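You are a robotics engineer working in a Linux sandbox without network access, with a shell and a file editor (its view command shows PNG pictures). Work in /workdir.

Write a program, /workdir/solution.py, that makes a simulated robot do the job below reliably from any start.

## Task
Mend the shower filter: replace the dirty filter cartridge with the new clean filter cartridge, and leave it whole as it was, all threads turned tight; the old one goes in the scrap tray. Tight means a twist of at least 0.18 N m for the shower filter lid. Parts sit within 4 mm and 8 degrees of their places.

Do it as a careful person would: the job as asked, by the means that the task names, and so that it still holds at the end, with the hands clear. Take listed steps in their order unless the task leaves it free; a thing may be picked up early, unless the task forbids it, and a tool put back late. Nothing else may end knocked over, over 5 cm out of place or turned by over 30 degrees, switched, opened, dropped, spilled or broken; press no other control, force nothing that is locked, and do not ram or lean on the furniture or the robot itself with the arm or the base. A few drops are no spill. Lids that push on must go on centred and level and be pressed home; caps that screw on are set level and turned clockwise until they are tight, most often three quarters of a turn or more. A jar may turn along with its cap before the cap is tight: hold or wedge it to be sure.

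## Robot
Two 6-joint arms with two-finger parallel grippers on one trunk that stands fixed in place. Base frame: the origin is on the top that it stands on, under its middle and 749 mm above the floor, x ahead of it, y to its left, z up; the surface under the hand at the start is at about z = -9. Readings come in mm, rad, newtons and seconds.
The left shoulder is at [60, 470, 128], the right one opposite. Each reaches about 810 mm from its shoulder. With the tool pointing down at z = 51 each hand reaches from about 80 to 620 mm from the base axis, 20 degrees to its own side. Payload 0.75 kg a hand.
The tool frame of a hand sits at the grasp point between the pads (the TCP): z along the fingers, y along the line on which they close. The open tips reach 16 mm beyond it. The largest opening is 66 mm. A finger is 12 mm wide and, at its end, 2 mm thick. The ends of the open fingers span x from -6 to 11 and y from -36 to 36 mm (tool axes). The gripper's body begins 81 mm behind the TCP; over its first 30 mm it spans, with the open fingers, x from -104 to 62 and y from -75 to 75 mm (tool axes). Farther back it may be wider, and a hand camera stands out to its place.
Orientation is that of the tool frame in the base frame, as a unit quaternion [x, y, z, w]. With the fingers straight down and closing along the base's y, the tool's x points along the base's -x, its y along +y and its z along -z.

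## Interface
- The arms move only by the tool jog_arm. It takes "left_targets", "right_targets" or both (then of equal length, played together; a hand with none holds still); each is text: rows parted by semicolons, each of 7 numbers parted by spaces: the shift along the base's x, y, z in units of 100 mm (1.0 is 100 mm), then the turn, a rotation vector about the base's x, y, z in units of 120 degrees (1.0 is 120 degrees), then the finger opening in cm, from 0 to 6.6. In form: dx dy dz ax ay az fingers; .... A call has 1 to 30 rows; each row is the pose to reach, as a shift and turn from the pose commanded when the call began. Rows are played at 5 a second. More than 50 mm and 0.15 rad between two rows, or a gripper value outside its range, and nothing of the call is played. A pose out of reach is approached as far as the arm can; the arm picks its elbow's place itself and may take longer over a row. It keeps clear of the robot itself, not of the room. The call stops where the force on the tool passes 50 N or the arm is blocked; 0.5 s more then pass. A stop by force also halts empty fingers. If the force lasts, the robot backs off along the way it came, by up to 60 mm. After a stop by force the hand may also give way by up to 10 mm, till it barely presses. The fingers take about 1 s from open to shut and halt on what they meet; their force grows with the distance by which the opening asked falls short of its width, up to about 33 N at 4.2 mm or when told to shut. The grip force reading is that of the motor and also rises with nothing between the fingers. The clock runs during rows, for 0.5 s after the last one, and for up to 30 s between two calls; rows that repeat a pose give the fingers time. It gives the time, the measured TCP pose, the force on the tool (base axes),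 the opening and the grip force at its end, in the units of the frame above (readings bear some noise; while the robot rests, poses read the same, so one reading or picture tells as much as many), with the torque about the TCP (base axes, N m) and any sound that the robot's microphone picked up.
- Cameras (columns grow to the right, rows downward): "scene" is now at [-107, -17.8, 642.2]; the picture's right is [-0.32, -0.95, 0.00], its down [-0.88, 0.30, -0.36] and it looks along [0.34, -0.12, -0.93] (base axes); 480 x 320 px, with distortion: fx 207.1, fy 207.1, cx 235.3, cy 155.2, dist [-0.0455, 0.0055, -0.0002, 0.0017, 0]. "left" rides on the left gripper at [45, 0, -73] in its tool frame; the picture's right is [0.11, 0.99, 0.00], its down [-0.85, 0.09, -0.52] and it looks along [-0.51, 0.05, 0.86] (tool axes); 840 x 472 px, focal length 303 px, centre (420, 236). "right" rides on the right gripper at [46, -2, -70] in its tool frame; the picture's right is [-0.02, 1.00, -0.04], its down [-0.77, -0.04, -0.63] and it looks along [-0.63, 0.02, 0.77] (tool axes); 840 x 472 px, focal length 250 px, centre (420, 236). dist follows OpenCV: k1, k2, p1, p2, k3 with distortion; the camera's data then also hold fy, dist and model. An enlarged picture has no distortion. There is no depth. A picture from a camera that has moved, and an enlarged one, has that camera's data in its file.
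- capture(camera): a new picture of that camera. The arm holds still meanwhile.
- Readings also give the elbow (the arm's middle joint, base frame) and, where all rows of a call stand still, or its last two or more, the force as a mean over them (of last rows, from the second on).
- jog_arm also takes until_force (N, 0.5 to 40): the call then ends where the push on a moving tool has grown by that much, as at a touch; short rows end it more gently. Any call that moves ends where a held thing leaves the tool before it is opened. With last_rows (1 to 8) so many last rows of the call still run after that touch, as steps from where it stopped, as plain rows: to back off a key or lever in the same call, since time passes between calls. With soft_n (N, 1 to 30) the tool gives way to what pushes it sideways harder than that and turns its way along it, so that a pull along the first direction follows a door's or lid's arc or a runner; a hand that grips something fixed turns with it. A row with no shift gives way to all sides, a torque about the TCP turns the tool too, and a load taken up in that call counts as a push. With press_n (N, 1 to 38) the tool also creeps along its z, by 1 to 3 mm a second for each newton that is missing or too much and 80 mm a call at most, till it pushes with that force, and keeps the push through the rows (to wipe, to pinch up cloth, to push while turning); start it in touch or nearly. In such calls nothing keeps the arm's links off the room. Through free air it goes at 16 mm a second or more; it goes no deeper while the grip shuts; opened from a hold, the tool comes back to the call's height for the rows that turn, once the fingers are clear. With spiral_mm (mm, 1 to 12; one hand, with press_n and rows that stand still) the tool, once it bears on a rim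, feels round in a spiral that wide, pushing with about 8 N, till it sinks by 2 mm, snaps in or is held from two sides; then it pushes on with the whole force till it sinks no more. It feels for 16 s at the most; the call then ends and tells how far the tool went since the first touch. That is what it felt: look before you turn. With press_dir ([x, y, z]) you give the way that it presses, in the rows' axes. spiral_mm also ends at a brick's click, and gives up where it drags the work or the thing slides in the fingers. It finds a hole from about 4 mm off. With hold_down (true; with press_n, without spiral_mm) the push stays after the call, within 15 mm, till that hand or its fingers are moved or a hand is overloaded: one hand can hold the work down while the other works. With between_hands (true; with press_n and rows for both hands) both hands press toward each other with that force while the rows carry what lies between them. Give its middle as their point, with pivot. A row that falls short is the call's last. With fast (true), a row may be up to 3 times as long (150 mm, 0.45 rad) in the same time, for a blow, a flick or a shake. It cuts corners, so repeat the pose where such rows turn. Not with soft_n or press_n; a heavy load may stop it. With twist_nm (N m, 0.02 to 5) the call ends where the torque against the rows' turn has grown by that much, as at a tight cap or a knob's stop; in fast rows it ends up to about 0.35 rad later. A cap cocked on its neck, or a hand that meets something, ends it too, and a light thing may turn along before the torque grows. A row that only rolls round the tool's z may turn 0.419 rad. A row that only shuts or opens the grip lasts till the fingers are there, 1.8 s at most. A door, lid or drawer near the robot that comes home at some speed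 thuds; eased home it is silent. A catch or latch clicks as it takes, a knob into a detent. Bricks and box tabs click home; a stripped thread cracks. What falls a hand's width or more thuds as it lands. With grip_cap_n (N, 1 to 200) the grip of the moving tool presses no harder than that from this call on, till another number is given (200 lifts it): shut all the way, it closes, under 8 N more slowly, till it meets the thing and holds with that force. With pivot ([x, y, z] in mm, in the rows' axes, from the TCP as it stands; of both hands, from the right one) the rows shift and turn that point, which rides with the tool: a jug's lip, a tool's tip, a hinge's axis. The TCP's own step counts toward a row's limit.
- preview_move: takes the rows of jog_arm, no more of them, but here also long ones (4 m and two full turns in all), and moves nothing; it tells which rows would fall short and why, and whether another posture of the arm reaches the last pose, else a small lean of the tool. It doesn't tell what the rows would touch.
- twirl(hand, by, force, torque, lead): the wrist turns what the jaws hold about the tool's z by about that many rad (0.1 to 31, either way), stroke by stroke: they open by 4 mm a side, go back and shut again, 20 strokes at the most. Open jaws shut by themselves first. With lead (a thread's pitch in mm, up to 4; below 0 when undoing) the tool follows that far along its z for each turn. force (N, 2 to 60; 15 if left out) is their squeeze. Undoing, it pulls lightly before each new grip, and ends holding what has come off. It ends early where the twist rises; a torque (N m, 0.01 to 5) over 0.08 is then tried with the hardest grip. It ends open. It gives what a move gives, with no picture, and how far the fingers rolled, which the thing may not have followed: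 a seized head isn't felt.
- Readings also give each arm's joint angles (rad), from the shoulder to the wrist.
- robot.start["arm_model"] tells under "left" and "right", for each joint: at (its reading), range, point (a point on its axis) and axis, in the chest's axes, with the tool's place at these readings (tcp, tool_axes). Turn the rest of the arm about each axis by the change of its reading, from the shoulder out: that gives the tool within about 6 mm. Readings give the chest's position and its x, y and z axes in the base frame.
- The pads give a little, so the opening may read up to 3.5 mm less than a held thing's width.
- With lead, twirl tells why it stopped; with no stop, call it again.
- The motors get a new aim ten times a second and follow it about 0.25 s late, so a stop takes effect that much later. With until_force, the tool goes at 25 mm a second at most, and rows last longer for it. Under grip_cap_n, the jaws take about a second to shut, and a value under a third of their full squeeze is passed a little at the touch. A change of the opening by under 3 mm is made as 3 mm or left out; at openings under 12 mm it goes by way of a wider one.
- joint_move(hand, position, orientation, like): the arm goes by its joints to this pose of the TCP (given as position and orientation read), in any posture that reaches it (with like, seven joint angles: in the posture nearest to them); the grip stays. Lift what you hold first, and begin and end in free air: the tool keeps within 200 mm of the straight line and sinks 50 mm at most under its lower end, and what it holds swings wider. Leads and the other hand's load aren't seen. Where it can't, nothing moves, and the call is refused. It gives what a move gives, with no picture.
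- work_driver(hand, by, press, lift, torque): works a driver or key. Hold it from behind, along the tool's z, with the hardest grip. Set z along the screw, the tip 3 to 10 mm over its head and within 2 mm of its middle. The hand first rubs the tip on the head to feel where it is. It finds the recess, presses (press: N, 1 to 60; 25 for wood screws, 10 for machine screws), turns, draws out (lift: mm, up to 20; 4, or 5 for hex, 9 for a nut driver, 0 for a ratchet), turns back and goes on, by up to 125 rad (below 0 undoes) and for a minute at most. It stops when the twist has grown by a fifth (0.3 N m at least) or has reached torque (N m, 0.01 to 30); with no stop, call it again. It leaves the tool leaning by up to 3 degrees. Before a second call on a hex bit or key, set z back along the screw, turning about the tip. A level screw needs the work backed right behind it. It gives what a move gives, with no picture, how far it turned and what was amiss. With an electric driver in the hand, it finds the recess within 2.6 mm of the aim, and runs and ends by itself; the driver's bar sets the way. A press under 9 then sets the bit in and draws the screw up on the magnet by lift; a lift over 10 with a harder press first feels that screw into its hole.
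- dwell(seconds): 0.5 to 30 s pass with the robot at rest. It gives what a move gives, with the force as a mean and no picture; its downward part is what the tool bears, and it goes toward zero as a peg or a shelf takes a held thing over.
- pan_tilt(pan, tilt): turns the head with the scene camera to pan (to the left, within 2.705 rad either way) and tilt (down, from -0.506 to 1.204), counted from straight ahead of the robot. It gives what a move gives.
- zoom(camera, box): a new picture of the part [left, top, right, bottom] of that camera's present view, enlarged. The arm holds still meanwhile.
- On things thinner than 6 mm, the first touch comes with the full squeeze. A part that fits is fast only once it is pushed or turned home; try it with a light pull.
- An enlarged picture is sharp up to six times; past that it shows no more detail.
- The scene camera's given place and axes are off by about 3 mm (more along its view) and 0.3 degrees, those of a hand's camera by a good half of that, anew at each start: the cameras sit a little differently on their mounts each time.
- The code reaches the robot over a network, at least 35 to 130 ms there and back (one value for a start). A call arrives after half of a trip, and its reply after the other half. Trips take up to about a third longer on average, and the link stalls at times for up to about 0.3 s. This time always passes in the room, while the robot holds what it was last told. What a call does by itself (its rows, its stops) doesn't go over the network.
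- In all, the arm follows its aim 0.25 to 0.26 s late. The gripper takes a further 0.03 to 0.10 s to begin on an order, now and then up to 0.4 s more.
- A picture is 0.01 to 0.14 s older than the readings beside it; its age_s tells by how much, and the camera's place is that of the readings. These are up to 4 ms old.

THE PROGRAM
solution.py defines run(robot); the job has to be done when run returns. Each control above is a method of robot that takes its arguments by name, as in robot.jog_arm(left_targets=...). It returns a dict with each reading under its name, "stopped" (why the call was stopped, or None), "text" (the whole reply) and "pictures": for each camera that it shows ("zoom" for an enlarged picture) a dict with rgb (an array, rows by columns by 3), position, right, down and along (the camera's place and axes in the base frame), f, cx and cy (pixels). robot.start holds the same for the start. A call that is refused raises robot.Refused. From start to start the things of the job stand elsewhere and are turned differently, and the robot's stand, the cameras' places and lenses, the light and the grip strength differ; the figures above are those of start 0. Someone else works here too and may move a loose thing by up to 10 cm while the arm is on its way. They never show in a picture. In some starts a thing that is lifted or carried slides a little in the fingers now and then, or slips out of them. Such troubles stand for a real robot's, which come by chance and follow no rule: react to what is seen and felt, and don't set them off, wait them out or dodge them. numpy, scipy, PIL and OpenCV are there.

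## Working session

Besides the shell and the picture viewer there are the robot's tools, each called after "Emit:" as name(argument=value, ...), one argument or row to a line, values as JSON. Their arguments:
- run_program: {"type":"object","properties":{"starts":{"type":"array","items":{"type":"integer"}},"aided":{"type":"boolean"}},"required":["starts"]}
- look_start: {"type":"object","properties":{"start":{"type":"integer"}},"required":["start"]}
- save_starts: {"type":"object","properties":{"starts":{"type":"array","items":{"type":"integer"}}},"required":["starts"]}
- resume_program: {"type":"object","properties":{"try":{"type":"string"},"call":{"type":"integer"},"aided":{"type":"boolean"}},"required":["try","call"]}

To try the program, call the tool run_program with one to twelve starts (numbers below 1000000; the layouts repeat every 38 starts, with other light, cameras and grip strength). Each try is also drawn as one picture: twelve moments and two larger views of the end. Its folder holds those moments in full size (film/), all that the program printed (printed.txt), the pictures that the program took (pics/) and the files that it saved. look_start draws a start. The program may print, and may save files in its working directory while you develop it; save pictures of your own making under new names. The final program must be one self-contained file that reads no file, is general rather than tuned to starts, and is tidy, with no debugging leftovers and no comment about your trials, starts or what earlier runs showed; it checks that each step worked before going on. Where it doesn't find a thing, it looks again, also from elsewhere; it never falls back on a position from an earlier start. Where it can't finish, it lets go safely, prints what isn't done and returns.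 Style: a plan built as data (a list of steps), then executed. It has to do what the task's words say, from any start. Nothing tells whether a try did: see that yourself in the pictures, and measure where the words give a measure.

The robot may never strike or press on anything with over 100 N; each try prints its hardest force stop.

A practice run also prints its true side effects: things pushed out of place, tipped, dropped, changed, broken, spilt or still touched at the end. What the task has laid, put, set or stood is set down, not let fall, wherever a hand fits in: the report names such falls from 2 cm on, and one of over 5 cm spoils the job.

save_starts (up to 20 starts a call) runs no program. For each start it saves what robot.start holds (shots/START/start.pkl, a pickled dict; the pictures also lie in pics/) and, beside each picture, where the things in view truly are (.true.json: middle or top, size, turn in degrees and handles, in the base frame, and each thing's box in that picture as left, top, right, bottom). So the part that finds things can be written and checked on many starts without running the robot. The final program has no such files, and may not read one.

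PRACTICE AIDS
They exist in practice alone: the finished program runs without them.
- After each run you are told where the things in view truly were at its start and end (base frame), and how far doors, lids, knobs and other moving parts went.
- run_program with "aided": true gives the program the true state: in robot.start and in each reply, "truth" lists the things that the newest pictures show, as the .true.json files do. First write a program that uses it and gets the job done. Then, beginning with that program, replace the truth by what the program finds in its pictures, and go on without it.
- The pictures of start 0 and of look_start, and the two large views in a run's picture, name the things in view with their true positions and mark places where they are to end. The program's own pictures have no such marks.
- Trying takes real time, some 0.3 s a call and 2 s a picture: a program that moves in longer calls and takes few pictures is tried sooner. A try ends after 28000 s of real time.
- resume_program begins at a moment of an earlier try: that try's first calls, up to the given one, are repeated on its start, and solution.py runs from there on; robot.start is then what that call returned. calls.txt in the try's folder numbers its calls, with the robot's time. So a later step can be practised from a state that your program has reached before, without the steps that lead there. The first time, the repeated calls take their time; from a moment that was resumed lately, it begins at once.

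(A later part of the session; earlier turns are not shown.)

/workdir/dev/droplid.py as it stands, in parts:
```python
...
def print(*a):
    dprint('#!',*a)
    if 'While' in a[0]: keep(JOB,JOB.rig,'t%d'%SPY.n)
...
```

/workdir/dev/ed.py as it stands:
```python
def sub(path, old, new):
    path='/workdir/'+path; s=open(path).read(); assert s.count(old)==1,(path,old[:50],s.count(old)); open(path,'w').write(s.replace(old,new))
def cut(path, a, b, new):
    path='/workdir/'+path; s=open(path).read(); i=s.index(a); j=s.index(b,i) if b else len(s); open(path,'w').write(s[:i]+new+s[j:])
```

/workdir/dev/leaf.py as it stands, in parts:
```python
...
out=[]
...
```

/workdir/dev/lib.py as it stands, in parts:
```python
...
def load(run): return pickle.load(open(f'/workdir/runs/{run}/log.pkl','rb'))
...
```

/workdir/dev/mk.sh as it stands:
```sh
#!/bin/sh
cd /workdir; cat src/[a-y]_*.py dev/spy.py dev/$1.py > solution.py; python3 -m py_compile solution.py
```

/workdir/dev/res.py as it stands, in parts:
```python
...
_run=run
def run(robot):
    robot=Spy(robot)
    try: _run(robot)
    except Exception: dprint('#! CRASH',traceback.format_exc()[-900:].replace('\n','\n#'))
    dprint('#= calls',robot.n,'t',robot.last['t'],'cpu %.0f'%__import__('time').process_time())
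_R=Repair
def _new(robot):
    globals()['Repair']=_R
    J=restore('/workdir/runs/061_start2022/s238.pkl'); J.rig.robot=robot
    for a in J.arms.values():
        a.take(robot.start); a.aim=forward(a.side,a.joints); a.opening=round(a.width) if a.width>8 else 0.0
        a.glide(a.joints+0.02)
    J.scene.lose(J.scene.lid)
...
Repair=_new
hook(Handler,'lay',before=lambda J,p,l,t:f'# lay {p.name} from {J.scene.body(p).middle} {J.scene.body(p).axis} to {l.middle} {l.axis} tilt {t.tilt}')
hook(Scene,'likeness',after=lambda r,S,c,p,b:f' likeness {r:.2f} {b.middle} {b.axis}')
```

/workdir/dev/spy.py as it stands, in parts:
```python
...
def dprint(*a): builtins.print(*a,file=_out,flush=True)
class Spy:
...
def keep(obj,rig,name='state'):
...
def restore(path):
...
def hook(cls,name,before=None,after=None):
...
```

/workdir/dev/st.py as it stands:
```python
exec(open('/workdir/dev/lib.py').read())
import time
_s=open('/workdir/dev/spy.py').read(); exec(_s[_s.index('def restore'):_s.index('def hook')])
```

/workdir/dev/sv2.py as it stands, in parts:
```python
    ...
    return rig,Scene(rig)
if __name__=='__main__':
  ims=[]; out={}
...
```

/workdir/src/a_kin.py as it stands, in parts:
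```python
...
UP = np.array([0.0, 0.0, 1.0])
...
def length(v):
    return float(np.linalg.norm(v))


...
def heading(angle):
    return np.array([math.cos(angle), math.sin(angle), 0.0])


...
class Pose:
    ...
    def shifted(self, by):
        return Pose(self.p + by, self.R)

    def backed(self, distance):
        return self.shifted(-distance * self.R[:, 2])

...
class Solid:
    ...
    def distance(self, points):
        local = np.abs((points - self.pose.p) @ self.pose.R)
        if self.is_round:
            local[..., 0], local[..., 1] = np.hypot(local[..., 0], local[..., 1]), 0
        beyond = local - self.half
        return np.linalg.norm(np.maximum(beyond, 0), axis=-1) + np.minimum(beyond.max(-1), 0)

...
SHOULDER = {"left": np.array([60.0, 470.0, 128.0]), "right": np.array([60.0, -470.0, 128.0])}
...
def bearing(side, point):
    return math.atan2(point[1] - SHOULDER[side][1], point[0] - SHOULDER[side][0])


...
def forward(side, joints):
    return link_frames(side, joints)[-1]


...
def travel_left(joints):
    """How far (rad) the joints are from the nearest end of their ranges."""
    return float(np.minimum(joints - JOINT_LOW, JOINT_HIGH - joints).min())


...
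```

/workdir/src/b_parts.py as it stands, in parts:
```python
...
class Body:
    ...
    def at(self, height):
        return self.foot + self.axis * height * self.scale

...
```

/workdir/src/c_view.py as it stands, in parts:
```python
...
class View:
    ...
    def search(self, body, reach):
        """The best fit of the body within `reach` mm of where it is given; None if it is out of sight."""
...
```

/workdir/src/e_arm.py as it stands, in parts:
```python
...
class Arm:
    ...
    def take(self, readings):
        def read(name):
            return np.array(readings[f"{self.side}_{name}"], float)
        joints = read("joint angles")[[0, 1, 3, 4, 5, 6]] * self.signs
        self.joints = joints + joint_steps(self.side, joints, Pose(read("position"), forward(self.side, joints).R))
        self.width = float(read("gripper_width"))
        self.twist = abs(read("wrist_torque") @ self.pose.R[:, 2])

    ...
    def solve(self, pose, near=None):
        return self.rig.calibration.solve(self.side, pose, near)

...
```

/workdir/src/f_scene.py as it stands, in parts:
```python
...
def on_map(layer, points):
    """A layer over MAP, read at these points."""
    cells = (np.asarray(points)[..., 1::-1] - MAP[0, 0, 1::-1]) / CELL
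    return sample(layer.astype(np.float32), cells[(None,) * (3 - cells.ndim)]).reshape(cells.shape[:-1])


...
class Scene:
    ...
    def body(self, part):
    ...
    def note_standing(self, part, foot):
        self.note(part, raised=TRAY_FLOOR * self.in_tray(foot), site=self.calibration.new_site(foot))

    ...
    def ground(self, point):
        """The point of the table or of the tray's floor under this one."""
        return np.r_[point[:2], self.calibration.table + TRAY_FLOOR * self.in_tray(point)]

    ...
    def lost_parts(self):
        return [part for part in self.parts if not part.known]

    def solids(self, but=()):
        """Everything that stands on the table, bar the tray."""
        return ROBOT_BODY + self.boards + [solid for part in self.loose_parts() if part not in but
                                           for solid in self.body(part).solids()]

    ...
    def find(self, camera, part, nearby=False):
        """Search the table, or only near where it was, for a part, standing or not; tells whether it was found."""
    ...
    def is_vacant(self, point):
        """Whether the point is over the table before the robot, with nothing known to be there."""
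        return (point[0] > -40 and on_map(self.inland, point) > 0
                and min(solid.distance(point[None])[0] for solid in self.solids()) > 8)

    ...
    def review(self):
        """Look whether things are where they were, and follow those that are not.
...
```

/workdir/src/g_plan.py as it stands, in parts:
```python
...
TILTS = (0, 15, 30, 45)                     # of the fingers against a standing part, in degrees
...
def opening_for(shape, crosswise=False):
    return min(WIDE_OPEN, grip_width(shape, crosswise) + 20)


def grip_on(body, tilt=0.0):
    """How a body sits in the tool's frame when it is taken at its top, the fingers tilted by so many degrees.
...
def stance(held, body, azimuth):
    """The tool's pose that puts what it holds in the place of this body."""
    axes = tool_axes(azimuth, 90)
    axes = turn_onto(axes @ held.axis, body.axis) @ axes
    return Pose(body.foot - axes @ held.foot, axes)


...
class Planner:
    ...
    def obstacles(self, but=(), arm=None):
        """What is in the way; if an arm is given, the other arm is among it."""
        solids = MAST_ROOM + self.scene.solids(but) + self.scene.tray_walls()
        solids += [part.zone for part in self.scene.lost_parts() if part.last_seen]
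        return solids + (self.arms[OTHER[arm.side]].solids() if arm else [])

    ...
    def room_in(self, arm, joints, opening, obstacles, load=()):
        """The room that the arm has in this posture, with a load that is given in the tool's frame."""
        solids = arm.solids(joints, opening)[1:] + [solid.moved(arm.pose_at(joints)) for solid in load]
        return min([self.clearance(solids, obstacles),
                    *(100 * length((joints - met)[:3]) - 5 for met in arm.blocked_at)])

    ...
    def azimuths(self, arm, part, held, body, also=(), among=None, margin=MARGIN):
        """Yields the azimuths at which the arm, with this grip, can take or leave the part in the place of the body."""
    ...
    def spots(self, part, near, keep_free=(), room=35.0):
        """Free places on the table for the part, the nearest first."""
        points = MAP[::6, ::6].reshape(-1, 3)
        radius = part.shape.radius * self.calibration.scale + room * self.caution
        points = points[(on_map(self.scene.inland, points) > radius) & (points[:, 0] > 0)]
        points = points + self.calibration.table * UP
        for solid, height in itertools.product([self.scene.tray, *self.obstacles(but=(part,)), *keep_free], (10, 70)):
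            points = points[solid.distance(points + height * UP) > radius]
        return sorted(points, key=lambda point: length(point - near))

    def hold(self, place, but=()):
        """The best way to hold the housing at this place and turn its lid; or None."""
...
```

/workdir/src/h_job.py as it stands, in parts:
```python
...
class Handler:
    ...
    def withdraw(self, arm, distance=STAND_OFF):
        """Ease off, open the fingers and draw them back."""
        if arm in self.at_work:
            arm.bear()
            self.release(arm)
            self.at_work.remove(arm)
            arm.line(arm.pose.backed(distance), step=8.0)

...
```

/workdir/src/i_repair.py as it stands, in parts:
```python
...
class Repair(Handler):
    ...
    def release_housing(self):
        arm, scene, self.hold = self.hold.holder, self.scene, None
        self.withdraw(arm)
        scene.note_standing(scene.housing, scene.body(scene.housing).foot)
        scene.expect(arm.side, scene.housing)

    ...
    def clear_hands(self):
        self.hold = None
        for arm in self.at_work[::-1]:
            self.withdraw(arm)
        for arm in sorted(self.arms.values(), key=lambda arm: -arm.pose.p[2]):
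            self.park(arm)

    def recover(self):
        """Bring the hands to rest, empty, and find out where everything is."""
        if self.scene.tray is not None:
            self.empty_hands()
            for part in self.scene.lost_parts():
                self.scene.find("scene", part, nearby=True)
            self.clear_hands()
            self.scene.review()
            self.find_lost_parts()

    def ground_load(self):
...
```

Emit:
run_program(
  starts=[2026,2034,27,36,43,61],
  aided=true,
)

```text
start 2026: the program ran to its end; ended at 560 s after 469 calls; force stops 0; side effects: none; picture: runs/070_start2026/film.png
truly, at the start (base frame, mm): shower filter housing middle [132.0, 137.0, 32.0], turned 74.0 degrees; clean filter cartridge middle [238.0, 145.0, 41.0], turned -79.0 degrees; shower filter lid middle [132.0, 137.0, 96.0], turned 74.0 degrees; dirty filter cartridge middle [132.0, 137.0, 55.0], turned 74.0 degrees; scrap tray top [189.0, -146.0, -4.0], turned 88.0 degrees; scrap tray middle [189.0, -146.0, 6.0], turned 88.0 degrees
truly, at the end (base frame, mm): shower filter housing middle [138.0, 144.0, 32.0], turned 74.0 degrees; clean filter cartridge middle [138.0, 143.0, 55.0], turned -100.0 degrees; shower filter lid middle [138.0, 144.0, 96.0], turned 66.0 degrees; dirty filter cartridge middle [186.0, -146.0, 45.0], turned 128.0 degrees; scrap tray top [189.0, -146.0, -4.0], turned 88.0 degrees; scrap tray middle [189.0, -146.0, 6.0], turned 88.0 degrees

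start 2034: the program ran to its end; ended at 453 s after 360 calls; force stops 0; side effects: none; picture: runs/070_start2034/film.png
truly, at the start (base frame, mm): shower filter housing middle [112.0, 130.0, 36.0], turned 100.0 degrees; clean filter cartridge middle [86.0, 222.0, 45.0], turned 82.0 degrees; shower filter lid middle [112.0, 130.0, 99.0], turned -86.0 degrees; scrap tray top [66.0, -168.0, 2.0], turned 103.0 degrees
truly, at the end (base frame, mm): shower filter housing middle [113.0, 136.0, 36.0], turned 99.0 degrees; clean filter cartridge middle [113.0, 136.0, 58.0], turned -175.0 degrees; shower filter lid middle [113.0, 136.0, 98.0], turned -144.0 degrees; dirty filter cartridge middle [70.0, -175.0, 49.0], turned 33.0 degrees; scrap tray top [66.0, -168.0, 2.0], turned 103.0 degrees

start 27: the program ran to its end; ended at 588 s after 480 calls; force stops 0; side effects: none; picture: runs/070_start27/film.png
truly, at the start (base frame, mm): shower filter housing middle [84.0, 72.0, 31.0], turned -41.0 degrees; clean filter cartridge middle [109.0, -40.0, 39.0], turned -82.0 degrees; shower filter lid middle [84.0, 72.0, 89.0], turned -41.0 degrees; scrap tray top [41.0, 251.0, -1.0], turned -75.0 degrees; scrap tray middle [41.0, 251.0, 11.0], turned -75.0 degrees; leaflet middle [342.0, 26.0, 120.0], turned -91.0 degrees
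truly, at the end (base frame, mm): shower filter housing middle [84.0, 73.0, 31.0], turned -40.0 degrees; clean filter cartridge middle [85.0, 73.0, 52.0], turned -139.0 degrees; shower filter lid middle [84.0, 73.0, 89.0], turned -21.0 degrees; dirty filter cartridge middle [32.0, 237.0, 43.0], turned 159.0 degrees; scrap tray middle [40.0, 251.0, 11.0], turned -75.0 degrees; leaflet middle [342.0, 26.0, 120.0], turned -91.0 degrees

start 36: the program ran to its end; ended at 509 s after 424 calls; force stops 0; side effects: none; picture: runs/070_start36/film.png
truly, at the start (base frame, mm): shower filter housing middle [126.0, -4.0, 37.0], turned -144.0 degrees; clean filter cartridge middle [10.0, -106.0, 46.0], turned 72.0 degrees; shower filter lid middle [126.0, -4.0, 99.0], turned 68.0 degrees; scrap tray top [122.0, 194.0, 4.0], turned -95.0 degrees; leaflet middle [363.0, -88.0, 122.0], turned -79.0 degrees; scrap tray middle [122.0, 194.0, 14.0], turned -95.0 degrees
truly, at the end (base frame, mm): shower filter housing middle [124.0, 0.0, 37.0], turned -143.0 degrees; clean filter cartridge middle [124.0, 0.0, 59.0], turned -111.0 degrees; shower filter lid middle [124.0, 0.0, 97.0], turned -113.0 degrees; dirty filter cartridge middle [127.0, 199.0, 49.0], turned -142.0 degrees; scrap tray top [122.0, 194.0, 4.0], turned -95.0 degrees; leaflet middle [363.0, -88.0, 122.0], turned -79.0 degrees; scrap tray middle [122.0, 194.0, 14.0], turned -95.0 degrees

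start 43: the program ran to its end; ended at 698 s after 593 calls; force stops 0; side effects: none; picture: runs/070_start43/film.png
truly, at the start (base frame, mm): shower filter housing middle [90.0, 54.0, 29.0], turned -107.0 degrees; clean filter cartridge middle [184.0, -16.0, 37.0], turned -68.0 degrees; shower filter lid middle [90.0, 54.0, 87.0], turned -107.0 degrees; scrap tray top [105.0, 168.0, -3.0], turned 1.0 degrees; leaflet middle [405.0, 94.0, 133.0], turned -89.0 degrees; scrap tray middle [105.0, 168.0, 9.0], turned 1.0 degrees
truly, at the end (base frame, mm): shower filter housing middle [91.0, 52.0, 29.0], turned -104.0 degrees; clean filter cartridge middle [91.0, 52.0, 50.0], turned -119.0 degrees; shower filter lid middle [91.0, 52.0, 87.0], turned 119.0 degrees; dirty filter cartridge middle [108.0, 168.0, 41.0], turned -103.0 degrees; scrap tray top [105.0, 168.0, -3.0], turned 1.0 degrees; leaflet middle [405.0, 94.0, 133.0], turned -89.0 degrees; scrap tray middle [105.0, 168.0, 9.0], turned 1.0 degrees

start 61: the program ran to its end; ended at 493 s after 421 calls; force stops 0; side effects: none; picture: runs/070_start61/film.png
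truly, at the start (base frame, mm): shower filter housing middle [287.0, 54.0, 31.0], turned 51.0 degrees; clean filter cartridge middle [189.0, 47.0, 40.0], turned -105.0 degrees; shower filter lid middle [287.0, 54.0, 96.0], turned -180.0 degrees; dirty filter cartridge middle [287.0, 54.0, 54.0], turned 51.0 degrees; scrap tray top [144.0, -163.0, -6.0], turned 78.0 degrees; scrap tray middle [144.0, -163.0, 5.0], turned 78.0 degrees
truly, at the end (base frame, mm): shower filter housing middle [289.0, 61.0, 31.0], turned 50.0 degrees; clean filter cartridge middle [289.0, 61.0, 54.0], turned -92.0 degrees; shower filter lid middle [289.0, 61.0, 96.0], turned -85.0 degrees; dirty filter cartridge middle [144.0, -156.0, 44.0], turned 17.0 degrees; scrap tray top [144.0, -163.0, -6.0], turned 78.0 degrees; scrap tray middle [144.0, -163.0, 5.0], turned 78.0 degrees
```

```bash
cd /workdir && for d in runs/070_*; do echo $d; grep -h "comes_off\|#!" $d/out.txt | sed 's/np.float64//g' | cut -c1-150 | tr '\n' ' '; echo; done
```

```text
runs/070_start2026
# comes_off False [(0.1)] # comes_off False [(0.7)] # comes_off False [(0.3)] # comes_off True [(9.4), (10.3)] #! While trying to unscrew the lid and stand it aside: the left arm was held up: stopped in row 6 (left hand): the held thing left the tool; the comma #! While trying to unscrew the lid and stand it aside: the lid has left the fingers. # comes_off True [(10.1), (9.8)] #! Done: the dirty cartridge is in the tray, the clean one is in the filter, and the lid is tight at 0.37 N m. 
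runs/070_start2034
# comes_off True [(8.7), (8.3)] #! Done: the dirty cartridge is in the tray, the clean one is in the filter, and the lid is tight at 0.37 N m. 
runs/070_start27
# comes_off False [(-0.1)] # comes_off False [(0.3)] # comes_off False [(0.4)] # comes_off True [(13.0), (10.8)] #! Done: the dirty cartridge is in the tray, the clean one is in the filter, and the lid is tight at 0.41 N m. 
runs/070_start36
# comes_off True [(6.9), (7.3)] #! While trying to set the lid level on its thread: the left arm was held up: stopped in row 4 (left hand): the held thing left the tool; the commande #! While trying to set the lid level on its thread: the lid has left the fingers. #! Done: the dirty cartridge is in the tray, the clean one is in the filter, and the lid is tight at 0.41 N m. 
runs/070_start43
# comes_off False [(0.2)] # comes_off False [(0.2)] # comes_off False [(0.1)] # comes_off False [(-0.1)] # comes_off False [(0.6)] # comes_off True [(7.7), (8.4)] #! Done: the dirty cartridge is in the tray, the clean one is in the filter, and the lid is tight at 0.49 N m. 
runs/070_start61
# comes_off False [(0.6)] # comes_off True [(7.9), (11.3)] #! While trying to set the lid level on its thread: something has been moved. #! Done: the dirty cartridge is in the tray, the clean one is in the filter, and the lid is tight at 0.52 N m. 
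```

```bash
cd /workdir && grep -n -m1 -B4 -A40 "comes_off True" runs/070_start2026/out.txt | cut -c1-190; echo ......; grep -n -m1 -B10 -A22 "held thing left" runs/070_start36/out.txt | cut -c1-190
```

```text
247-  192 jog_ L n2 d(0.0 0.0 0.2) r44 > (129.7 137.4 142.7) q2.72 F(-1 8 -2) T-0.14 w18.6 | lid 132,140,103 y-66 t0
248- pull
249-  193 jog_ L n4 d(2.0 1.9 16.1) r1 > (129.9 137.6 152.1) q2.73 F(0 -0 -6) T0.02 w18.6 | lid 132,140,113 y-66 t0
250-  194 jog_ L n4 d(0.1 0.5 9.4) r0 > (129.9 137.5 162.4) q2.73 F(1 2 -6) T0.02 w18.6 | lid 132,140,123 y-66 t0
251:# comes_off True [np.float64(9.4), np.float64(10.3)]
252-  195 jog_ L n6 d(-0.3 1.2 29.0) r0 > (129.4 137.3 191.0) q2.73 F(-1 3 -1) T0.02 w0.0 STOP stopped in row 6 (left hand): the held thing left the tool; the commanded pose is now the measu
253-#! While trying to unscrew the lid and stand it aside: the left arm was held up: stopped in row 6 (left hand): the held thing left the tool; the commanded pose is now the measured one.
254-  196 jog_ L n2 d(0.4 -2.5 11.2) r2 > (130.1 136.3 194.9) q2.73 F(0 1 -5) T0.04 w0.0
255-#! While trying to unscrew the lid and stand it aside: the lid has left the fingers.
256-  197 zoom camera=scene
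257-# find scene lid True err [-0.7 -1.5 -4.2]
258-  198 jog_ L n2 d(0.3 0.7 -0.4) r0 > (130.1 136.3 194.9) q2.73 F(0 0 -5) T0.01 w0.0
259-  199 jog_ L n3 d(0.0 0.0 0.0) r0 > (130.1 136.8 195.4) q2.73 F(-1 1 -4) T0.02 w40.0
260-  200 jog_ L n7 d(-0.5 2.2 50.6) r1 > (130.1 136.7 245.9) q2.73 F(1 0 -5) T0.02 w40.0
261-  201 jog_ R n2 d(-0.9 1.2 4.5) r1 > (145.8 132.7 42.6) q0.56 F(1 -1 -2) T0.14 w52.7
262-  202 jog_ R n3 d(0.0 0.0 0.0) r0 > (146.0 132.7 42.4) q0.56 F(1 -0 -1) T0.17 w65.7
263-  203 jog_ R n7 d(15.8 -44.4 9.8) r0 > (157.2 90.7 51.7) q0.52 F(1 9 -6) T-0.16 w65.7
264-  204 join hand=left position=[191.4 170.1 274.5]
265-  205 join hand=left position=[289.7 280.2 312.7]
266-  206 join hand=left position=[315.1 362.8 335.4]
267-  207 join hand=left position=[295.9 393.6 324.3]
268-  208 join hand=right position=[162.3  58.6  70.3]
269-  209 join hand=right position=[458.6 -90.9 184.8]
270-  210 join hand=right position=[ 466.8 -225.3  235. ]
271-  211 join hand=right position=[ 297.6 -379.1  336.3]
272-  212 join hand=right position=[ 289.6 -402.   324.8]
273-  213 zoom camera=scene
274- review ok
275-##  take_lid_off 213 252.8
276-# hold right range 5.4
277-  214 join hand=right position=[ 390.3 -343.1  273.5]
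278-  215 join hand=right position=[ 442.4 -157.1  219.5]
279-  216 join hand=right position=[325.9  24.1 157.8]
280-  217 zoom camera=scene
281- review ok
282-  218 join hand=right position=[188.8  60.  114. ]
283-  219 zoom camera=scene
284- review ok
285-  220 join hand=right position=[160.5  94.8  95.3]
286-  221 zoom camera=scene
287- review ok
288-  222 zoom camera=right
289- sight right filter True q0.81 pl5.0~0.2 su[1.5] err [-1.6 -1.6 -4.8]
290-  223 jog_ R n7 d(-2.2 5.3 -31.0) r0 > (160.0 94.5 53.7) q0.57 F(-3 -8 4) T-0.05 w65.7
291-  224 capt camera=right
......
385-  279 zoom camera=scene | lid 178,137,112 y159 t0
386- review ok
387-  280 join hand=left position=[ 98.8  83.4 208.5] | lid 104,84,153 y-119 t1
388-  281 zoom camera=scene
389- review ok
390-  282 join hand=left position=[124.2   1.5 205. ] | lid 124,0,148 y-118 t1
391-  283 zoom camera=scene
392- review ok
393-  284 zoom camera=left
394- grip lid q0.69 top[ 1.9 -0.7 10.8] ax[-0.1  0. ] err [ 2.9  0.9 -2.2]
395:  285 jog_ L n7 d(-6.3 0.4 -39.1) r1 > (121.9 2.1 174.2) q2.70 F(0 -2 1) T0.02 w0.0 STOP stopped in row 4 (left hand): the held thing left the tool; the commanded pose is now the measure
396-#! While trying to set the lid level on its thread: the left arm was held up: stopped in row 4 (left hand): the held thing left the tool; the commanded pose is now the measured one.
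397-  286 jog_ L n6 d(-0.0 -1.4 40.3) r2 > (121.9 0.8 205.8) q2.70 F(-0 2 -5) T-0.02 w0.0
398-#! While trying to set the lid level on its thread: the lid has left the fingers.
399-  287 zoom camera=scene
400-# find scene lid True err [ 2.6  1.4 -0.2]
401-  288 jog_ L n2 d(-0.2 -0.0 1.6) r0 > (122.2 -0.2 210.1) q2.70 F(-0 2 -5) T-0.07 w0.0
402-  289 jog_ L n3 d(0.0 0.0 0.0) r0 > (122.3 -0.1 210.1) q2.70 F(-1 -0 -3) T-0.01 w40.0
403-  290 jog_ L n7 d(0.3 0.6 47.6) r1 > (122.5 1.8 265.9) q2.70 F(-2 15 -8) T-0.14 w40.0
404-  291 jog_ R n2 d(0.1 0.5 6.0) r1 > (135.5 -5.6 60.8) q0.49 F(-0 1 -6) T-0.04 w50.2 | housi 123,-1,38 y-144 t0
405-  292 jog_ R n3 d(0.0 0.0 0.0) r0 > (135.3 -5.6 61.1) q0.49 F(0 2 -4) T-0.08 w65.9 | housi 122,-1,37 y-144 t0 | lid 122,-1,103 y-116 t0
406-  293 jog_ R n7 d(19.8 -42.3 11.6) r0 > (154.1 -44.5 75.6) q0.50 F(2 6 -6) T-0.13 w65.9
407-  294 join hand=left position=[224.5  83.8 299.6]
408-  295 join hand=left position=[303.9 233.4 323.7]
409-  296 join hand=left position=[292.2 392.  325.3]
410-  297 join hand=right position=[281.  -98.2 207.7]
411-  298 join hand=right position=[294.6 -62.1 179.2]
412-  299 join hand=right position=[289.3 -98.7 178.1]
413-  300 join hand=right position=[ 331.4 -143.   196.6]
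414-  301 join hand=right position=[ 350.8 -316.8  273.5]
415-  302 join hand=right position=[ 298.6 -392.2  328.9]
416-  303 zoom camera=scene
417- review ok
```

```bash
cd /workdir && grep "^##" runs/070_start2034/out.txt; cat dev/t6.py; cat > dev/t12.py <<'E'
exec(open('/workdir/dev/st.py').read())
import re
run='070_start2034'
n=re.search(r'##  put_lid_on (\d+)',open(f'runs/{run}/out.txt').read()).group(1)
J=restore(f'runs/{run}/s{n}.pkl'); S,P=J.scene,J.planner; part=S.lid
print(S.body(part).foot,[(b.pose.p,b.half,b.pose.R[:,0]) for b in S.boards])
S.note_standing(part,np.array([-32,97,0.])); c=S.body(part)
obs=P.obstacles((part,))
for caution in (1,.3):
  P.caution=caution
  for side,arm in J.arms.items():
    for tilt in TILTS+(60,):
        o=''
        for az in bearing(side,c.foot)+.35*np.arange(-9,10):
            pose=stance(grip_on(c,tilt),c,az); op=opening_for(part.shape)
            js=[arm.solve(p) for p in (pose,pose.backed(45),pose.shifted(22*UP))]
            o+=' '+('--' if any(j is None for j in js) else '%.0f'%min(P.room_in(arm,j,op,obs) for j in js)+('j' if min(travel_left(j) for j in js)<.03 else '')+('w' if abs(js[0][4])<.2 else ''))
        print(side,tilt,o,len(list(P.azimuths(arm,part,grip_on(c,tilt),c))))
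E
python3 dev/t12.py
```

```text
##  survey 0 0.0
##  calibrate 14 3.9
##  take_lid_off 70 83.1
##  scrap_dirty_cartridge 156 192.2
##  fit_clean_cartridge 187 233.2
##  put_lid_on 223 273.6
##  tighten_lid 281 350.5
##  inspect 349 435.8
exec(open('/workdir/dev/st.py').read())
from multiprocessing import Pool
J=restore(sys.argv[1]); S,P=J.scene,J.planner; part=getattr(S,sys.argv[2]); lean=float(sys.argv[3])
print(S.body(S.housing).foot,S.tray.pose.p,S.calibration.scale)
def f(p):
    p=S.ground(np.array(p,float)); S.note(part)
    if not S.is_vacant(p+28*UP) or min(s.distance(p[None]+20*UP)[0] for s in S.solids()+[S.tray])<30: return '   . '
    n=m=0
    for a in np.radians(np.arange(0,360,45)):
        S.note(part,body=Body(part.shape,ORIGIN,unit(heading(a)-lean*UP),S.calibration.scale).resting_on(p))
        spots=P.spots(part,(p+S.body(S.housing).foot)/2)[:50:2]
        if P.transfer(part,spots,LYING_TILTS) is not None: n+=1
        else:
            try: P.handier_lie(part,spots); m+=1
            except NoRoom: pass
    return '%2d+%d '%(n,m)
ys=range(300,-301,-60)
with Pool(2) as pool:
    for x in (330,260,190,120,50):
        print('%4d'%x,*pool.map(f,[(x,y,0) for y in ys]))
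[  6.29 131.46  -5.11] []
left 0  -- -13 -15 -23 -37 -38 -39 -30 -14 -40 -40 -38 -8 -23 -21 -22 -19 -12 -- 0
left 15  -- -38 -26 -30 -34 -21 -19 -6 -11 -31 -27 -31 -21 -17 -20 -22 -34 -29j -- 0
left 30  -- -41 -41 -39 -36 -22 -10 -1 1 -4 -24 -36 -37 -40 -46 -44 -35 -- -- 0
left 45  -- -- -41 -39 -35 -20 -3 4 2 -8w -33 -48 -65 -90 -105 -99 -72 -- -- 0
left 60  -- -- -- -41 -34 -16 -9 -0 1 -15 -42 -70 -106 -141 -161 -156 -- -- -- 0
right 0  -- -41 -- -- -- -- -- -- -- -- -- -- -- -- -- -- -- -41 -- 0
right 15  -- -- -- -- -- -38 -39 -39 -38 -41 -40 -39 -36 -36 -- -- -- -- -- 0
right 30  -- -- -- -- -- -43 -36 -38 -41 -40 -39 -38 -32 -20 -- -- -- -- -- 0
right 45  -- -- -- -- -- -100 -73 -53 -41 -38 -39 -38 -33 -17 -- -- -- -- -- 0
right 60  -- -- -- -- -- -156 -118 -77 -47 -38 -40 -38 -32 -10 -- -- -- -- -- 0
left 0  -- -13 -15 -23 -37 -38 -39 -30 -14 -40 -40 -38 -8 -23 -21 -22 -19 -12 -- 0
left 15  -- -38 -26 -30 -34 -21 -19 -6 -11 -31 -27 -31 -21 -17 -20 -22 -34 -29j -- 0
left 30  -- -41 -41 -39 -36 -22 -10 -1 1 -4 -24 -36 -37 -40 -46 -44 -35 -- -- 0
left 45  -- -- -41 -39 -35 -20 -3 4 2 -8w -33 -48 -65 -90 -105 -99 -72 -- -- 1
left 60  -- -- -- -41 -34 -16 -9 -0 1 -15 -42 -70 -106 -141 -161 -156 -- -- -- 0
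right 0  -- -41 -- -- -- -- -- -- -- -- -- -- -- -- -- -- -- -41 -- 0
right 15  -- -- -- -- -- -38 -39 -39 -38 -41 -40 -39 -36 -36 -- -- -- -- -- 0
right 30  -- -- -- -- -- -43 -36 -38 -41 -40 -39 -38 -32 -20 -- -- -- -- -- 0
right 45  -- -- -- -- -- -100 -73 -53 -41 -38 -39 -38 -33 -17 -- -- -- -- -- 0
right 60  -- -- -- -- -- -156 -118 -77 -47 -38 -40 -38 -32 -10 -- -- -- -- -- 0
```

```bash
cd /workdir && sed -n 1,260p src/a_kin.py | sed -n 130,260p
```

```text
@functools.cache
def unit_skin(counts, is_round):
    """Points on the surface of the unit box or cylinder."""
    points = np.array(list(itertools.product(*(np.linspace(-1, 1, n) for n in counts))))
    points = points[np.abs(points).max(1) == 1]
    if is_round:
        points[:, :2] /= np.maximum(1, np.linalg.norm(points[:, :2], axis=1, keepdims=True))
    return points


@dataclass(frozen=True, eq=False)
class Solid:
    """A box, or a cylinder along its z."""
    pose: Pose
    half: np.ndarray
    is_round: bool = False

    @staticmethod
    def box(frame, *spans):
        low, high = np.array(spans, float).T
        return Solid(Pose(frame.apply((low + high) / 2), frame.R), np.abs(high - low) / 2)

    @staticmethod
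    def rod(start, end, radius):
        start, end = np.asarray(start, float), np.asarray(end, float)
        axis = unit(end - start)
        pose = Pose((start + end) / 2, np.column_stack([*across(axis), axis]))
        return Solid(pose, np.array([radius, radius, length(end - start) / 2]), True)

    def moved(self, pose):
        return replace(self, pose=pose @ self.pose)

    def skin(self):
        return self.pose.apply(unit_skin(tuple(2 + int(h / 9) for h in self.half), self.is_round) * self.half)

    def distance(self, points):
        local = np.abs((points - self.pose.p) @ self.pose.R)
        if self.is_round:
            local[..., 0], local[..., 1] = np.hypot(local[..., 0], local[..., 1]), 0
        beyond = local - self.half
        return np.linalg.norm(np.maximum(beyond, 0), axis=-1) + np.minimum(beyond.max(-1), 0)

    def hides(self, points):
        """Which of the points it hides from the origin."""
        eye, rays = -self.pose.p @ self.pose.R, points @ self.pose.R + 1e-9
        first, second = (-self.half - eye) / rays, (self.half - eye) / rays
        enter = np.maximum(np.minimum(first, second).max(-1), 0)
        leave = np.minimum(np.maximum(first, second).min(-1), 1)
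        if not self.is_round:
            return enter < leave
        flat = rays[..., :2]
        nearest = np.clip(-flat @ eye[:2] / (flat ** 2).sum(-1), enter, leave)
        return (enter < leave) & (np.linalg.norm(eye[:2] + nearest[..., None] * flat, axis=-1) < self.half[0])


# -------------------------------------------------------------- kinematics

SHOULDER = {"left": np.array([60.0, 470.0, 128.0]), "right": np.array([60.0, -470.0, 128.0])}
LINKS = np.array([[0, 0, 0], [0, 0, 0], [59.55, 0, 300], [200, 0, 0], [100, 0, 0], [0, 0, 0]])
JOINT_AXES = (2, 1, 1, 0, 1, 0)
JOINT_ZERO = np.array([0, 0, math.pi / 2, 0, 0, 0])
JOINT_LOW = np.array([-2.9, -1.7, 0.35, -2.9, -1.72, -2.9])
JOINT_HIGH = np.array([2.9, 1.14, 2.95, 2.9, 2.12, 2.9])
UPPER_ARM, FOREARM, HAND = length(LINKS[2]), 300.0, 199.75
MOST_SPAN = UPPER_ARM + FOREARM - 4     # from the shoulder to the wrist
WRIST_TO_TOOL = np.array([[0.0, 0, 1], [0, 1, 0], [-1, 0, 0]])
PAD = np.array([2.5, 0.0, 6.0])     # middle of the finger pads, in the tool's frame


def tool_axes(azimuth, pitch):
    """Fingers along the azimuth (rad), pitched down (degrees), closing on a level line."""
    return about(2, azimuth) @ about(1, math.radians(pitch)) @ WRIST_TO_TOOL


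def bearing(side, point):
    return math.atan2(point[1] - SHOULDER[side][1], point[0] - SHOULDER[side][0])


def link_frames(side, joints):
    """The frames of the six links and, last, of the tool."""
    frames, frame = [], Pose(SHOULDER[side], np.eye(3))
    for link, axis, angle in zip(LINKS, JOINT_AXES, joints - JOINT_ZERO):
        frame = frame @ Pose(link, about(axis, angle))
        frames.append(frame)
    return frames + [frame @ Pose(np.array([HAND, 0, 0]), WRIST_TO_TOOL)]


def forward(side, joints):
    return link_frames(side, joints)[-1]


def jacobian(side, joints):
    """How the tool shifts and turns with each joint."""
    frames = link_frames(side, joints)
    axes = np.array([frame.R[:, i] for frame, i in zip(frames, JOINT_AXES)])
    return np.c_[np.cross(axes, frames[6].p - np.array([frame.p for frame in frames[:6]])), axes].T


def inverse(side, pose, near=None):
    """Elbow-up joint angles for a tool pose, with the wrist nearest to `near`; None if out of reach."""
    wrist = pose.p - HAND * pose.R[:, 2] - SHOULDER[side]
    span = length(wrist)
    if not 120 < span < MOST_SPAN:
        return None
    waist = math.atan2(wrist[1], wrist[0])
    rise = math.asin(wrist[2] / span)
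    upper = rise + math.acos((UPPER_ARM ** 2 + span ** 2 - FOREARM ** 2) / (2 * UPPER_ARM * span))
    dip = math.acos((FOREARM ** 2 + span ** 2 - UPPER_ARM ** 2) / (2 * FOREARM * span)) - rise
    shoulder = math.atan2(LINKS[2, 2], LINKS[2, 0]) - upper
    rest = (about(2, waist) @ about(1, dip)).T @ pose.R @ WRIST_TO_TOOL.T
    wanted = 0.0 if near is None else near[3]
    roll = math.atan2(rest[1, 0], -rest[2, 0]) if rest[0, 0] < 0.99999 else wanted
    if abs(wrap(roll - wanted)) > math.pi / 2:
        roll = wrap(roll + math.pi)
    rest = about(0, roll).T @ rest
    return np.array([waist, shoulder, dip - shoulder + math.pi / 2, roll,
                     math.atan2(-rest[2, 0], rest[0, 0]), math.atan2(-rest[1, 2], rest[1, 1])])


def travel_left(joints):
    """How far (rad) the joints are from the nearest end of their ranges."""
    return float(np.minimum(joints - JOINT_LOW, JOINT_HIGH - joints).min())


def reach_left(joints):
    """How much farther (mm) the arm can stretch."""
    return MOST_SPAN - length(link_frames("left", joints)[4].p - SHOULDER["left"])
```

```bash
cd /workdir && cat dev/leaf.py | head -30; python3 - <<'E'
import glob,json,re
seen={}
for f in glob.glob('shots/*/*.true.json')+glob.glob('shots/*/pics/*.true.json'):
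    s=int(f.split('/')[1]); 
    d=json.load(open(f)); d=d if isinstance(d,list) else d.get('things',d)
    for t in d:
        if isinstance(t,dict) and t.get('name')=='leaflet': seen[s%38]=(t.get('centre'),t.get('yaw'),t.get('size'),t.get('tilt'))
for f in glob.glob('runs/*/out.txt'):
    s=int(f.split('start')[1].split('/')[0])%38
    if s not in seen:
        m=re.search(r'leafl (\S+) y(\S+)',open(f).read())
        if m: seen[s]=(eval(m.group(1)),m.group(2))
for k in sorted(seen):
    if seen[k][0][0]<100: print(k,seen[k])
print(sorted(set(range(38))-set(seen)))
E
```

```text
import pickle,cv2,numpy as np,sys
from scipy.spatial.transform import Rotation as Rot
from scipy.optimize import least_squares
np.set_printoptions(precision=2,suppress=True,linewidth=200)
run=sys.argv[1]
st,log=pickle.load(open(f'runs/{run}/log.pkl','rb'))
T={t['name']:t for r in [st]+[l[2] for l in log] for t in r.get('truth',[]) if 'centre' in t}
L=T['leaflet']; yaw=np.radians(L['yaw']); ex=np.array([np.cos(yaw),np.sin(yaw),0]); ey=np.array([-ex[1],ex[0],0])
if ey@np.array(L['centre'])<0: ey=-ey
z0=L['foot_top_z'][0]
O=np.array(L['centre'])-ey*L['size'][1]/2; O[2]=z0
up=ey*L['size'][1]+np.array([0,0,L['size'][2]]); Hh=np.linalg.norm(up); up/=Hh
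nrm=np.cross(ex,up)
def cam(p): return p['position'],np.stack([p['right'],p['down'],p['along']],1)
def proj(p,X,c=None,R=None):
    if c is None: c,R=cam(p)
    d=(X-c)@R; z=np.where(d[...,2]>1,d[...,2],np.nan)
    return np.stack([p['cx']+p['f']*d[...,0]/z, p['cy']+p['f']*d[...,1]/z],-1)
k=0.6
us=np.arange(-L['size'][0]/2-20,L['size'][0]/2+20,k); vs=np.arange(-20,Hh+20,k)
U,V=np.meshgrid(us,vs); G=O+U[...,None]*ex+V[...,None]*up
sift=cv2.SIFT_create(contrastThreshold=0.02)
pics=[]
for i,(n,kw,r,l) in enumerate(log):
    for c,p in r['pictures'].items():
        cname=kw.get('camera')
        if c=='scene' or (cname=='scene' and any(x[0]=='jog_arm' for x in log[:i]) and i>60): continue
        uv=np.nan_to_num(proj(p,G),nan=-9).astype(np.float32)
        g=cv2.remap(cv2.cvtColor(p['rgb'],cv2.COLOR_RGB2GRAY),uv,None,cv2.INTER_CUBIC)
        m=cv2.erode(cv2.morphologyEx((g>50).astype(np.uint8),cv2.MORPH_CLOSE,np.ones((25,25))),np.ones((25,25)))
1 ((-220, 69, 132), '72')
2 ((-220, 16, 118), '75')
9 ((-154, -157, 136), '101')
11 ((-186, 26, 139), '97')
12 ((-202, 149, 118), '100')
14 ((-178, -81, 124), '100')
17 ((-180, -54, 141), '92')
18 ((-254, -88, 118), '107')
19 ((-267, 174, 123), '89')
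20 ((-271, 39, 139), '95')
21 ((-217, 130, 139), '66')
23 ((-205, 13, 117), '80')
24 ((-163, 28, 122), '74')
28 ((-215, 102, 140), '86')
29 ((-207, 178, 133), '85')
30 ((-257, 97, 130), '86')
31 ((-198, 34, 122), '87')
33 ((-217, 119, 126), '92')
34 ((-182, 197, 124), '60')
35 ((-227, -38, 134), '89')
[]
```

```bash
cd /workdir && nproc && cat > dev/t13.py <<'E'
exec(open('/workdir/dev/st.py').read())
import re
from multiprocessing import Pool
def pickles(step):
    got={}
    for f in sorted(glob.glob('runs/0[4-7]*/out.txt')):
        s=int(f.split('start')[1].split('/')[0])%38
        m=re.search(r'##  %s (\d+)'%step,open(f).read())
        if m and int(f[5:8]) not in (55,57,58,61,62,63,64): got[s]=f.replace('out.txt',f's{m.group(1)}.pkl')
    return got
def load(f):
    J=restore(f)
    for a in J.arms.values(): a.blocked_at=[]
    J.planner.caution=1.0
    return J
def risk(J,at,n=24):
    S,P=J.scene,J.planner; part=S.lid; rng=np.random.default_rng(1); bad=tot=0; P.caution=.42
    while tot<n:
        p=S.ground(at+rng.uniform(40,100)*heading(rng.uniform(0,7)))
        if on_map(S.inland,p)<30 or min(s.distance(p[None]+20*UP)[0] for s in S.solids(but=(part,))+[S.tray])<36: continue
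        S.note_standing(part,p); c=S.body(part); tot+=1
        arms=sorted(J.arms.values(),key=lambda a:length(p-SHOULDER[a.side]))
        bad+=not any(True for arm in arms for tilt in TILTS for _ in P.azimuths(arm,part,grip_on(c,tilt),c))
    P.caution=1
    return bad/tot
def f(kv):
    k,fn=kv; J=load(fn); S=J.scene; at=S.body(S.lid).foot
    return k,fn.split('/')[1],S.body(S.housing).foot[:2].round(),at[:2].round(),int(on_map(S.inland,at)),round(risk(J,at),2)
if __name__=='__main__':
  with Pool(2) as pool:
    R=pool.map(f,sorted(pickles('put_lid_on').items()))
  for r in R: print(*r)
  print(np.mean([r[-1] for r in R]))
E
time python3 dev/t13.py
```

```text
2
0 046_start38 [ 198. -146.] [ 295. -225.] 61 0.0
1 051_start1 [195.  40.] [133. 114.] 164 0.0
2 046_start40 [117. 178.] [204. 241.] 66 0.0
3 051_start3 [ 257. -143.] [ 296. -228.] 154 0.0
4 046_start42 [  91. -125.] [  25. -191.] 89 0.0
5 070_start43 [114. -23.] [222.  59.] 81 0.0
6 056_start1070 [103. -84.] [  41. -153.] 136 0.12
7 056_start1071 [100. -80.] [  24. -137.] 89 0.0
8 051_start8 [ 197. -118.] [ 240. -189.] 90 0.0
9 046_start47 [111.  -6.] [ 240. -281.] 117 0.0
10 056_start1036 [ 208. -151.] [ 204. -245.] 138 0.0
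11 056_start1037 [163.  79.] [ 96. 153.] 218 0.0
12 070_start2026 [133. 143.] [ 61. 204.] 181 0.0
13 047_start51 [ 210. -115.] [ 276. -190.] 118 0.0
14 047_start52 [109. 108.] [ 24. 150.] 140 0.21
15 047_start53 [183. 142.] [258. 223.] 95 0.0
16 047_start54 [153. -67.] [ 150. -174.] 96 0.0
17 047_start55 [156.  35.] [188. -46.] 100 0.0
18 048_start56 [ 24. 151.] [167. 240.] 66 0.0
19 056_start1045 [ 44. 153.] [185. 222.] 130 0.0
20 070_start2034 [106. 130.] [  6. 131.] 126 0.33
21 047_start59 [214.   5.] [169.  98.] 130 0.0
22 047_start60 [ 118. -154.] [  41. -208.] 136 0.08
23 070_start61 [285.  60.] [293. 151.] 75 0.0
24 059_start2000 [98. 56.] [240.  24.] 131 0.0
25 059_start2001 [ 111. -182.] [   6. -175.] 98 0.12
26 059_start2002 [ 216. -164.] [ 132. -209.] 186 0.0
27 070_start27 [114.  58.] [167. -85.] 78 0.0
28 059_start2004 [91. 55.] [205.  25.] 49 0.0
29 059_start2005 [117. 104.] [ 24. 133.] 135 0.21
30 059_start2006 [165.  92.] [151. 186.] 71 0.0
31 059_start2007 [110. 101.] [113. 204.] 149 0.0
32 059_start2008 [196. -54.] [ 221. -138.] 146 0.0
33 059_start2009 [144.  54.] [188. 148.] 126 0.0
34 059_start2010 [ 67. 190.] [204. 241.] 85 0.0
35 059_start2011 [98. -3.] [ 96. 111.] 216 0.0
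36 070_start36 [127.  -0.] [257. 185.] 87 0.0
37 049_start75 [ 98. 119.] [ 24. 169.] 89 0.0
0.0281578947368421
real	0m7.475s
user	0m13.991s
sys	0m0.126s
```

```bash
cd /workdir && python3 - <<'E'
import sys; sys.path.insert(0,'dev')
from ed import *
sub('src/g_plan.py','''"""Free places on the table for the part, the nearest first."""''','''"""Free places on the table for the part: the nearest first, and late the cramped ones beside the mast."""''')
sub('src/g_plan.py','''        return sorted(points, key=lambda point: length(point - near))''','''        return sorted(points, key=lambda point: length(point - near) + 3 * max(0.0, 80 - point[0]))''')
sub('src/i_repair.py','''                self.scene.find("scene", part, nearby=True)
            self.clear_hands()''','''                self.scene.find("scene", part, nearby=True)
            if self.hold and not self.scene.lost_parts():
                self.withdraw(self.hold.turner)
                self.release_housing()
            self.clear_hands()''')
E
grep "^##" runs/070_start2026/out.txt | head -4
python3 - <<'E'
import re
s=open('/workdir/dev/res.py').read()
n=re.search(r'##  take_lid_off (\d+)',open('/workdir/runs/070_start2026/out.txt').read()).group(1)
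a=s.index('_R=Repair'); b=s.index('hook(Handler')
new='''def run(robot):
    robot=Spy(robot)
    J=restore('/workdir/runs/070_start2026/s%s.pkl'); J.rig.robot=robot
    for a in J.arms.values():
        a.take(robot.start); a.aim=forward(a.side,a.joints); a.opening=round(a.width) if a.width>8 else 0.0
    S=J.scene
    S.review()
    for p in S.parts: dprint(p.name,p.known and S.body(p).foot)
    for p in S.lost_parts(): S.find('scene',p)
    keep(J,J.rig,'end')
hook(Scene,'standing_guesses',after=lambda r,S,v,s:' guesses '+' '.join(f'{b.foot[:2]}{S.is_vacant(b.middle)}' for b in r[:8]))
'''%n
open('/workdir/dev/res2.py','w').write(s[:a]+new)
E
sh dev/mk.sh res2
```

```text
##  survey 0 0.0
##  calibrate 16 3.3
##  take_lid_off 73 78.3
##  take_lid_off 213 252.8
```

Emit:
resume_program(
  try="065_start2026",
  call=127,
  aided=true,
)

```text
start 2026: the program ran to its end; ended at 169 s after 11 calls; force stops 0; side effects: none; picture: runs/071_start2026/film.png
truly, at the start (base frame, mm): shower filter housing middle [132.0, 137.0, 32.0], turned 74.0 degrees; clean filter cartridge middle [238.0, 145.0, 41.0], turned -79.0 degrees; shower filter lid middle [132.0, 137.0, 96.0], turned 74.0 degrees; dirty filter cartridge middle [132.0, 137.0, 55.0], turned 74.0 degrees; scrap tray top [189.0, -146.0, -4.0], turned 88.0 degrees; scrap tray middle [189.0, -146.0, 6.0], turned 88.0 degrees
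truly, at the end (base frame, mm): shower filter housing middle [284.0, 110.0, 32.0], turned 103.0 degrees; clean filter cartridge middle [278.0, 158.0, 41.0], turned -38.0 degrees; shower filter lid middle [284.0, 110.0, 96.0], turned 103.0 degrees; dirty filter cartridge middle [285.0, 110.0, 55.0], turned 102.0 degrees; scrap tray top [189.0, -146.0, -4.0], turned 88.0 degrees; scrap tray middle [189.0, -146.0, 6.0], turned 88.0 degrees
```

```bash
cd /workdir && cut -c1-250 runs/071_start2026/out.txt
```

```text
  1 zoom camera=scene
  2 zoom camera=scene
 sight scene filter False q0.05 pl0.3~1.4 su[] err [-152.3   27.4   -5.8]
  3 zoom camera=scene
 guesses [285. 111.]True [255. 102.]True [144. -93.]True
  4 zoom camera=scene
 likeness 0.71 [285.  111.   56.4] [ 0. -0.  1.]
  5 zoom camera=scene
 likeness 0.59 [255.  102.   56.4] [ 0. -0.  1.]
  6 zoom camera=scene
 sight scene filter True q0.71 pl0.9~0.5 su[1.8] err [-1.3  0.3 -6.1]
# find scene filter True err [-1.3  0.3 -6.1]
  7 zoom camera=scene
 sight scene clean cartridge False q0.33 pl0.0~1.5 su[] err [-40.9 -12.3  -7.1]
  8 zoom camera=scene
 guesses [276. 159.]True [-117.   60.]False [261. 153.]True [156. -90.]True [108. 384.]True
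  9 zoom camera=scene
 likeness 0.69 [276.  159.   34.8] [-0. -0.  1.]
  10 zoom camera=scene
 likeness 0.71 [261.  153.   34.8] [-0. -0.  1.]
  11 zoom camera=scene
 sight scene clean cartridge True q0.70 pl0.0~1.5 su[1.5] err [-1.   1.2 -7.4]
# find scene clean cartridge True err [-1.   1.2 -7.4]
# review MOVED
filter [282.3 110.5 -14.4]
clean cartridge [277.  159.2 -15.3]
dirty cartridge [282.3 110.5   0. ]
lid [282.3 110.5  54.9]
```

```bash
cd /workdir && cat src/*.py > solution.py && python3 dev/lint.py; cp solution.py final_072.py; rm -rf src_bak_072; cp -r src src_bak_072; wc -l solution.py; diff final_065.py solution.py
```

```text
2258 lines
2257 solution.py
1536c1536
<         """Free places on the table for the part, the nearest first."""
---
>         """Free places on the table for the part: the nearest first, and late the cramped ones beside the mast."""
1543c1543
<         return sorted(points, key=lambda point: length(point - near))
---
>         return sorted(points, key=lambda point: length(point - near) + 3 * max(0.0, 80 - point[0]))
1972c1972
<         """Try the gripped lid with a light pull."""
---
>         """Try the gripped lid with light pulls: the hands have to part by more than the play in their joints."""
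1977,1981c1977,1982
<         hold.turner.bear(11 * UP)
<         if span() > before + 5:
<             return True
<         hold.turner.line(start, touching=True)
<         return False
---
>         for parting in (4.5, 11.5):
>             hold.turner.bear(11 * UP)
>             if span() < before + parting:
>                 hold.turner.line(start, step=6.0, touching=True)
>                 return False
>         return True
2168a2170,2172
>             if self.hold and not self.scene.lost_parts():
>                 self.withdraw(self.hold.turner)
>                 self.release_housing()
```

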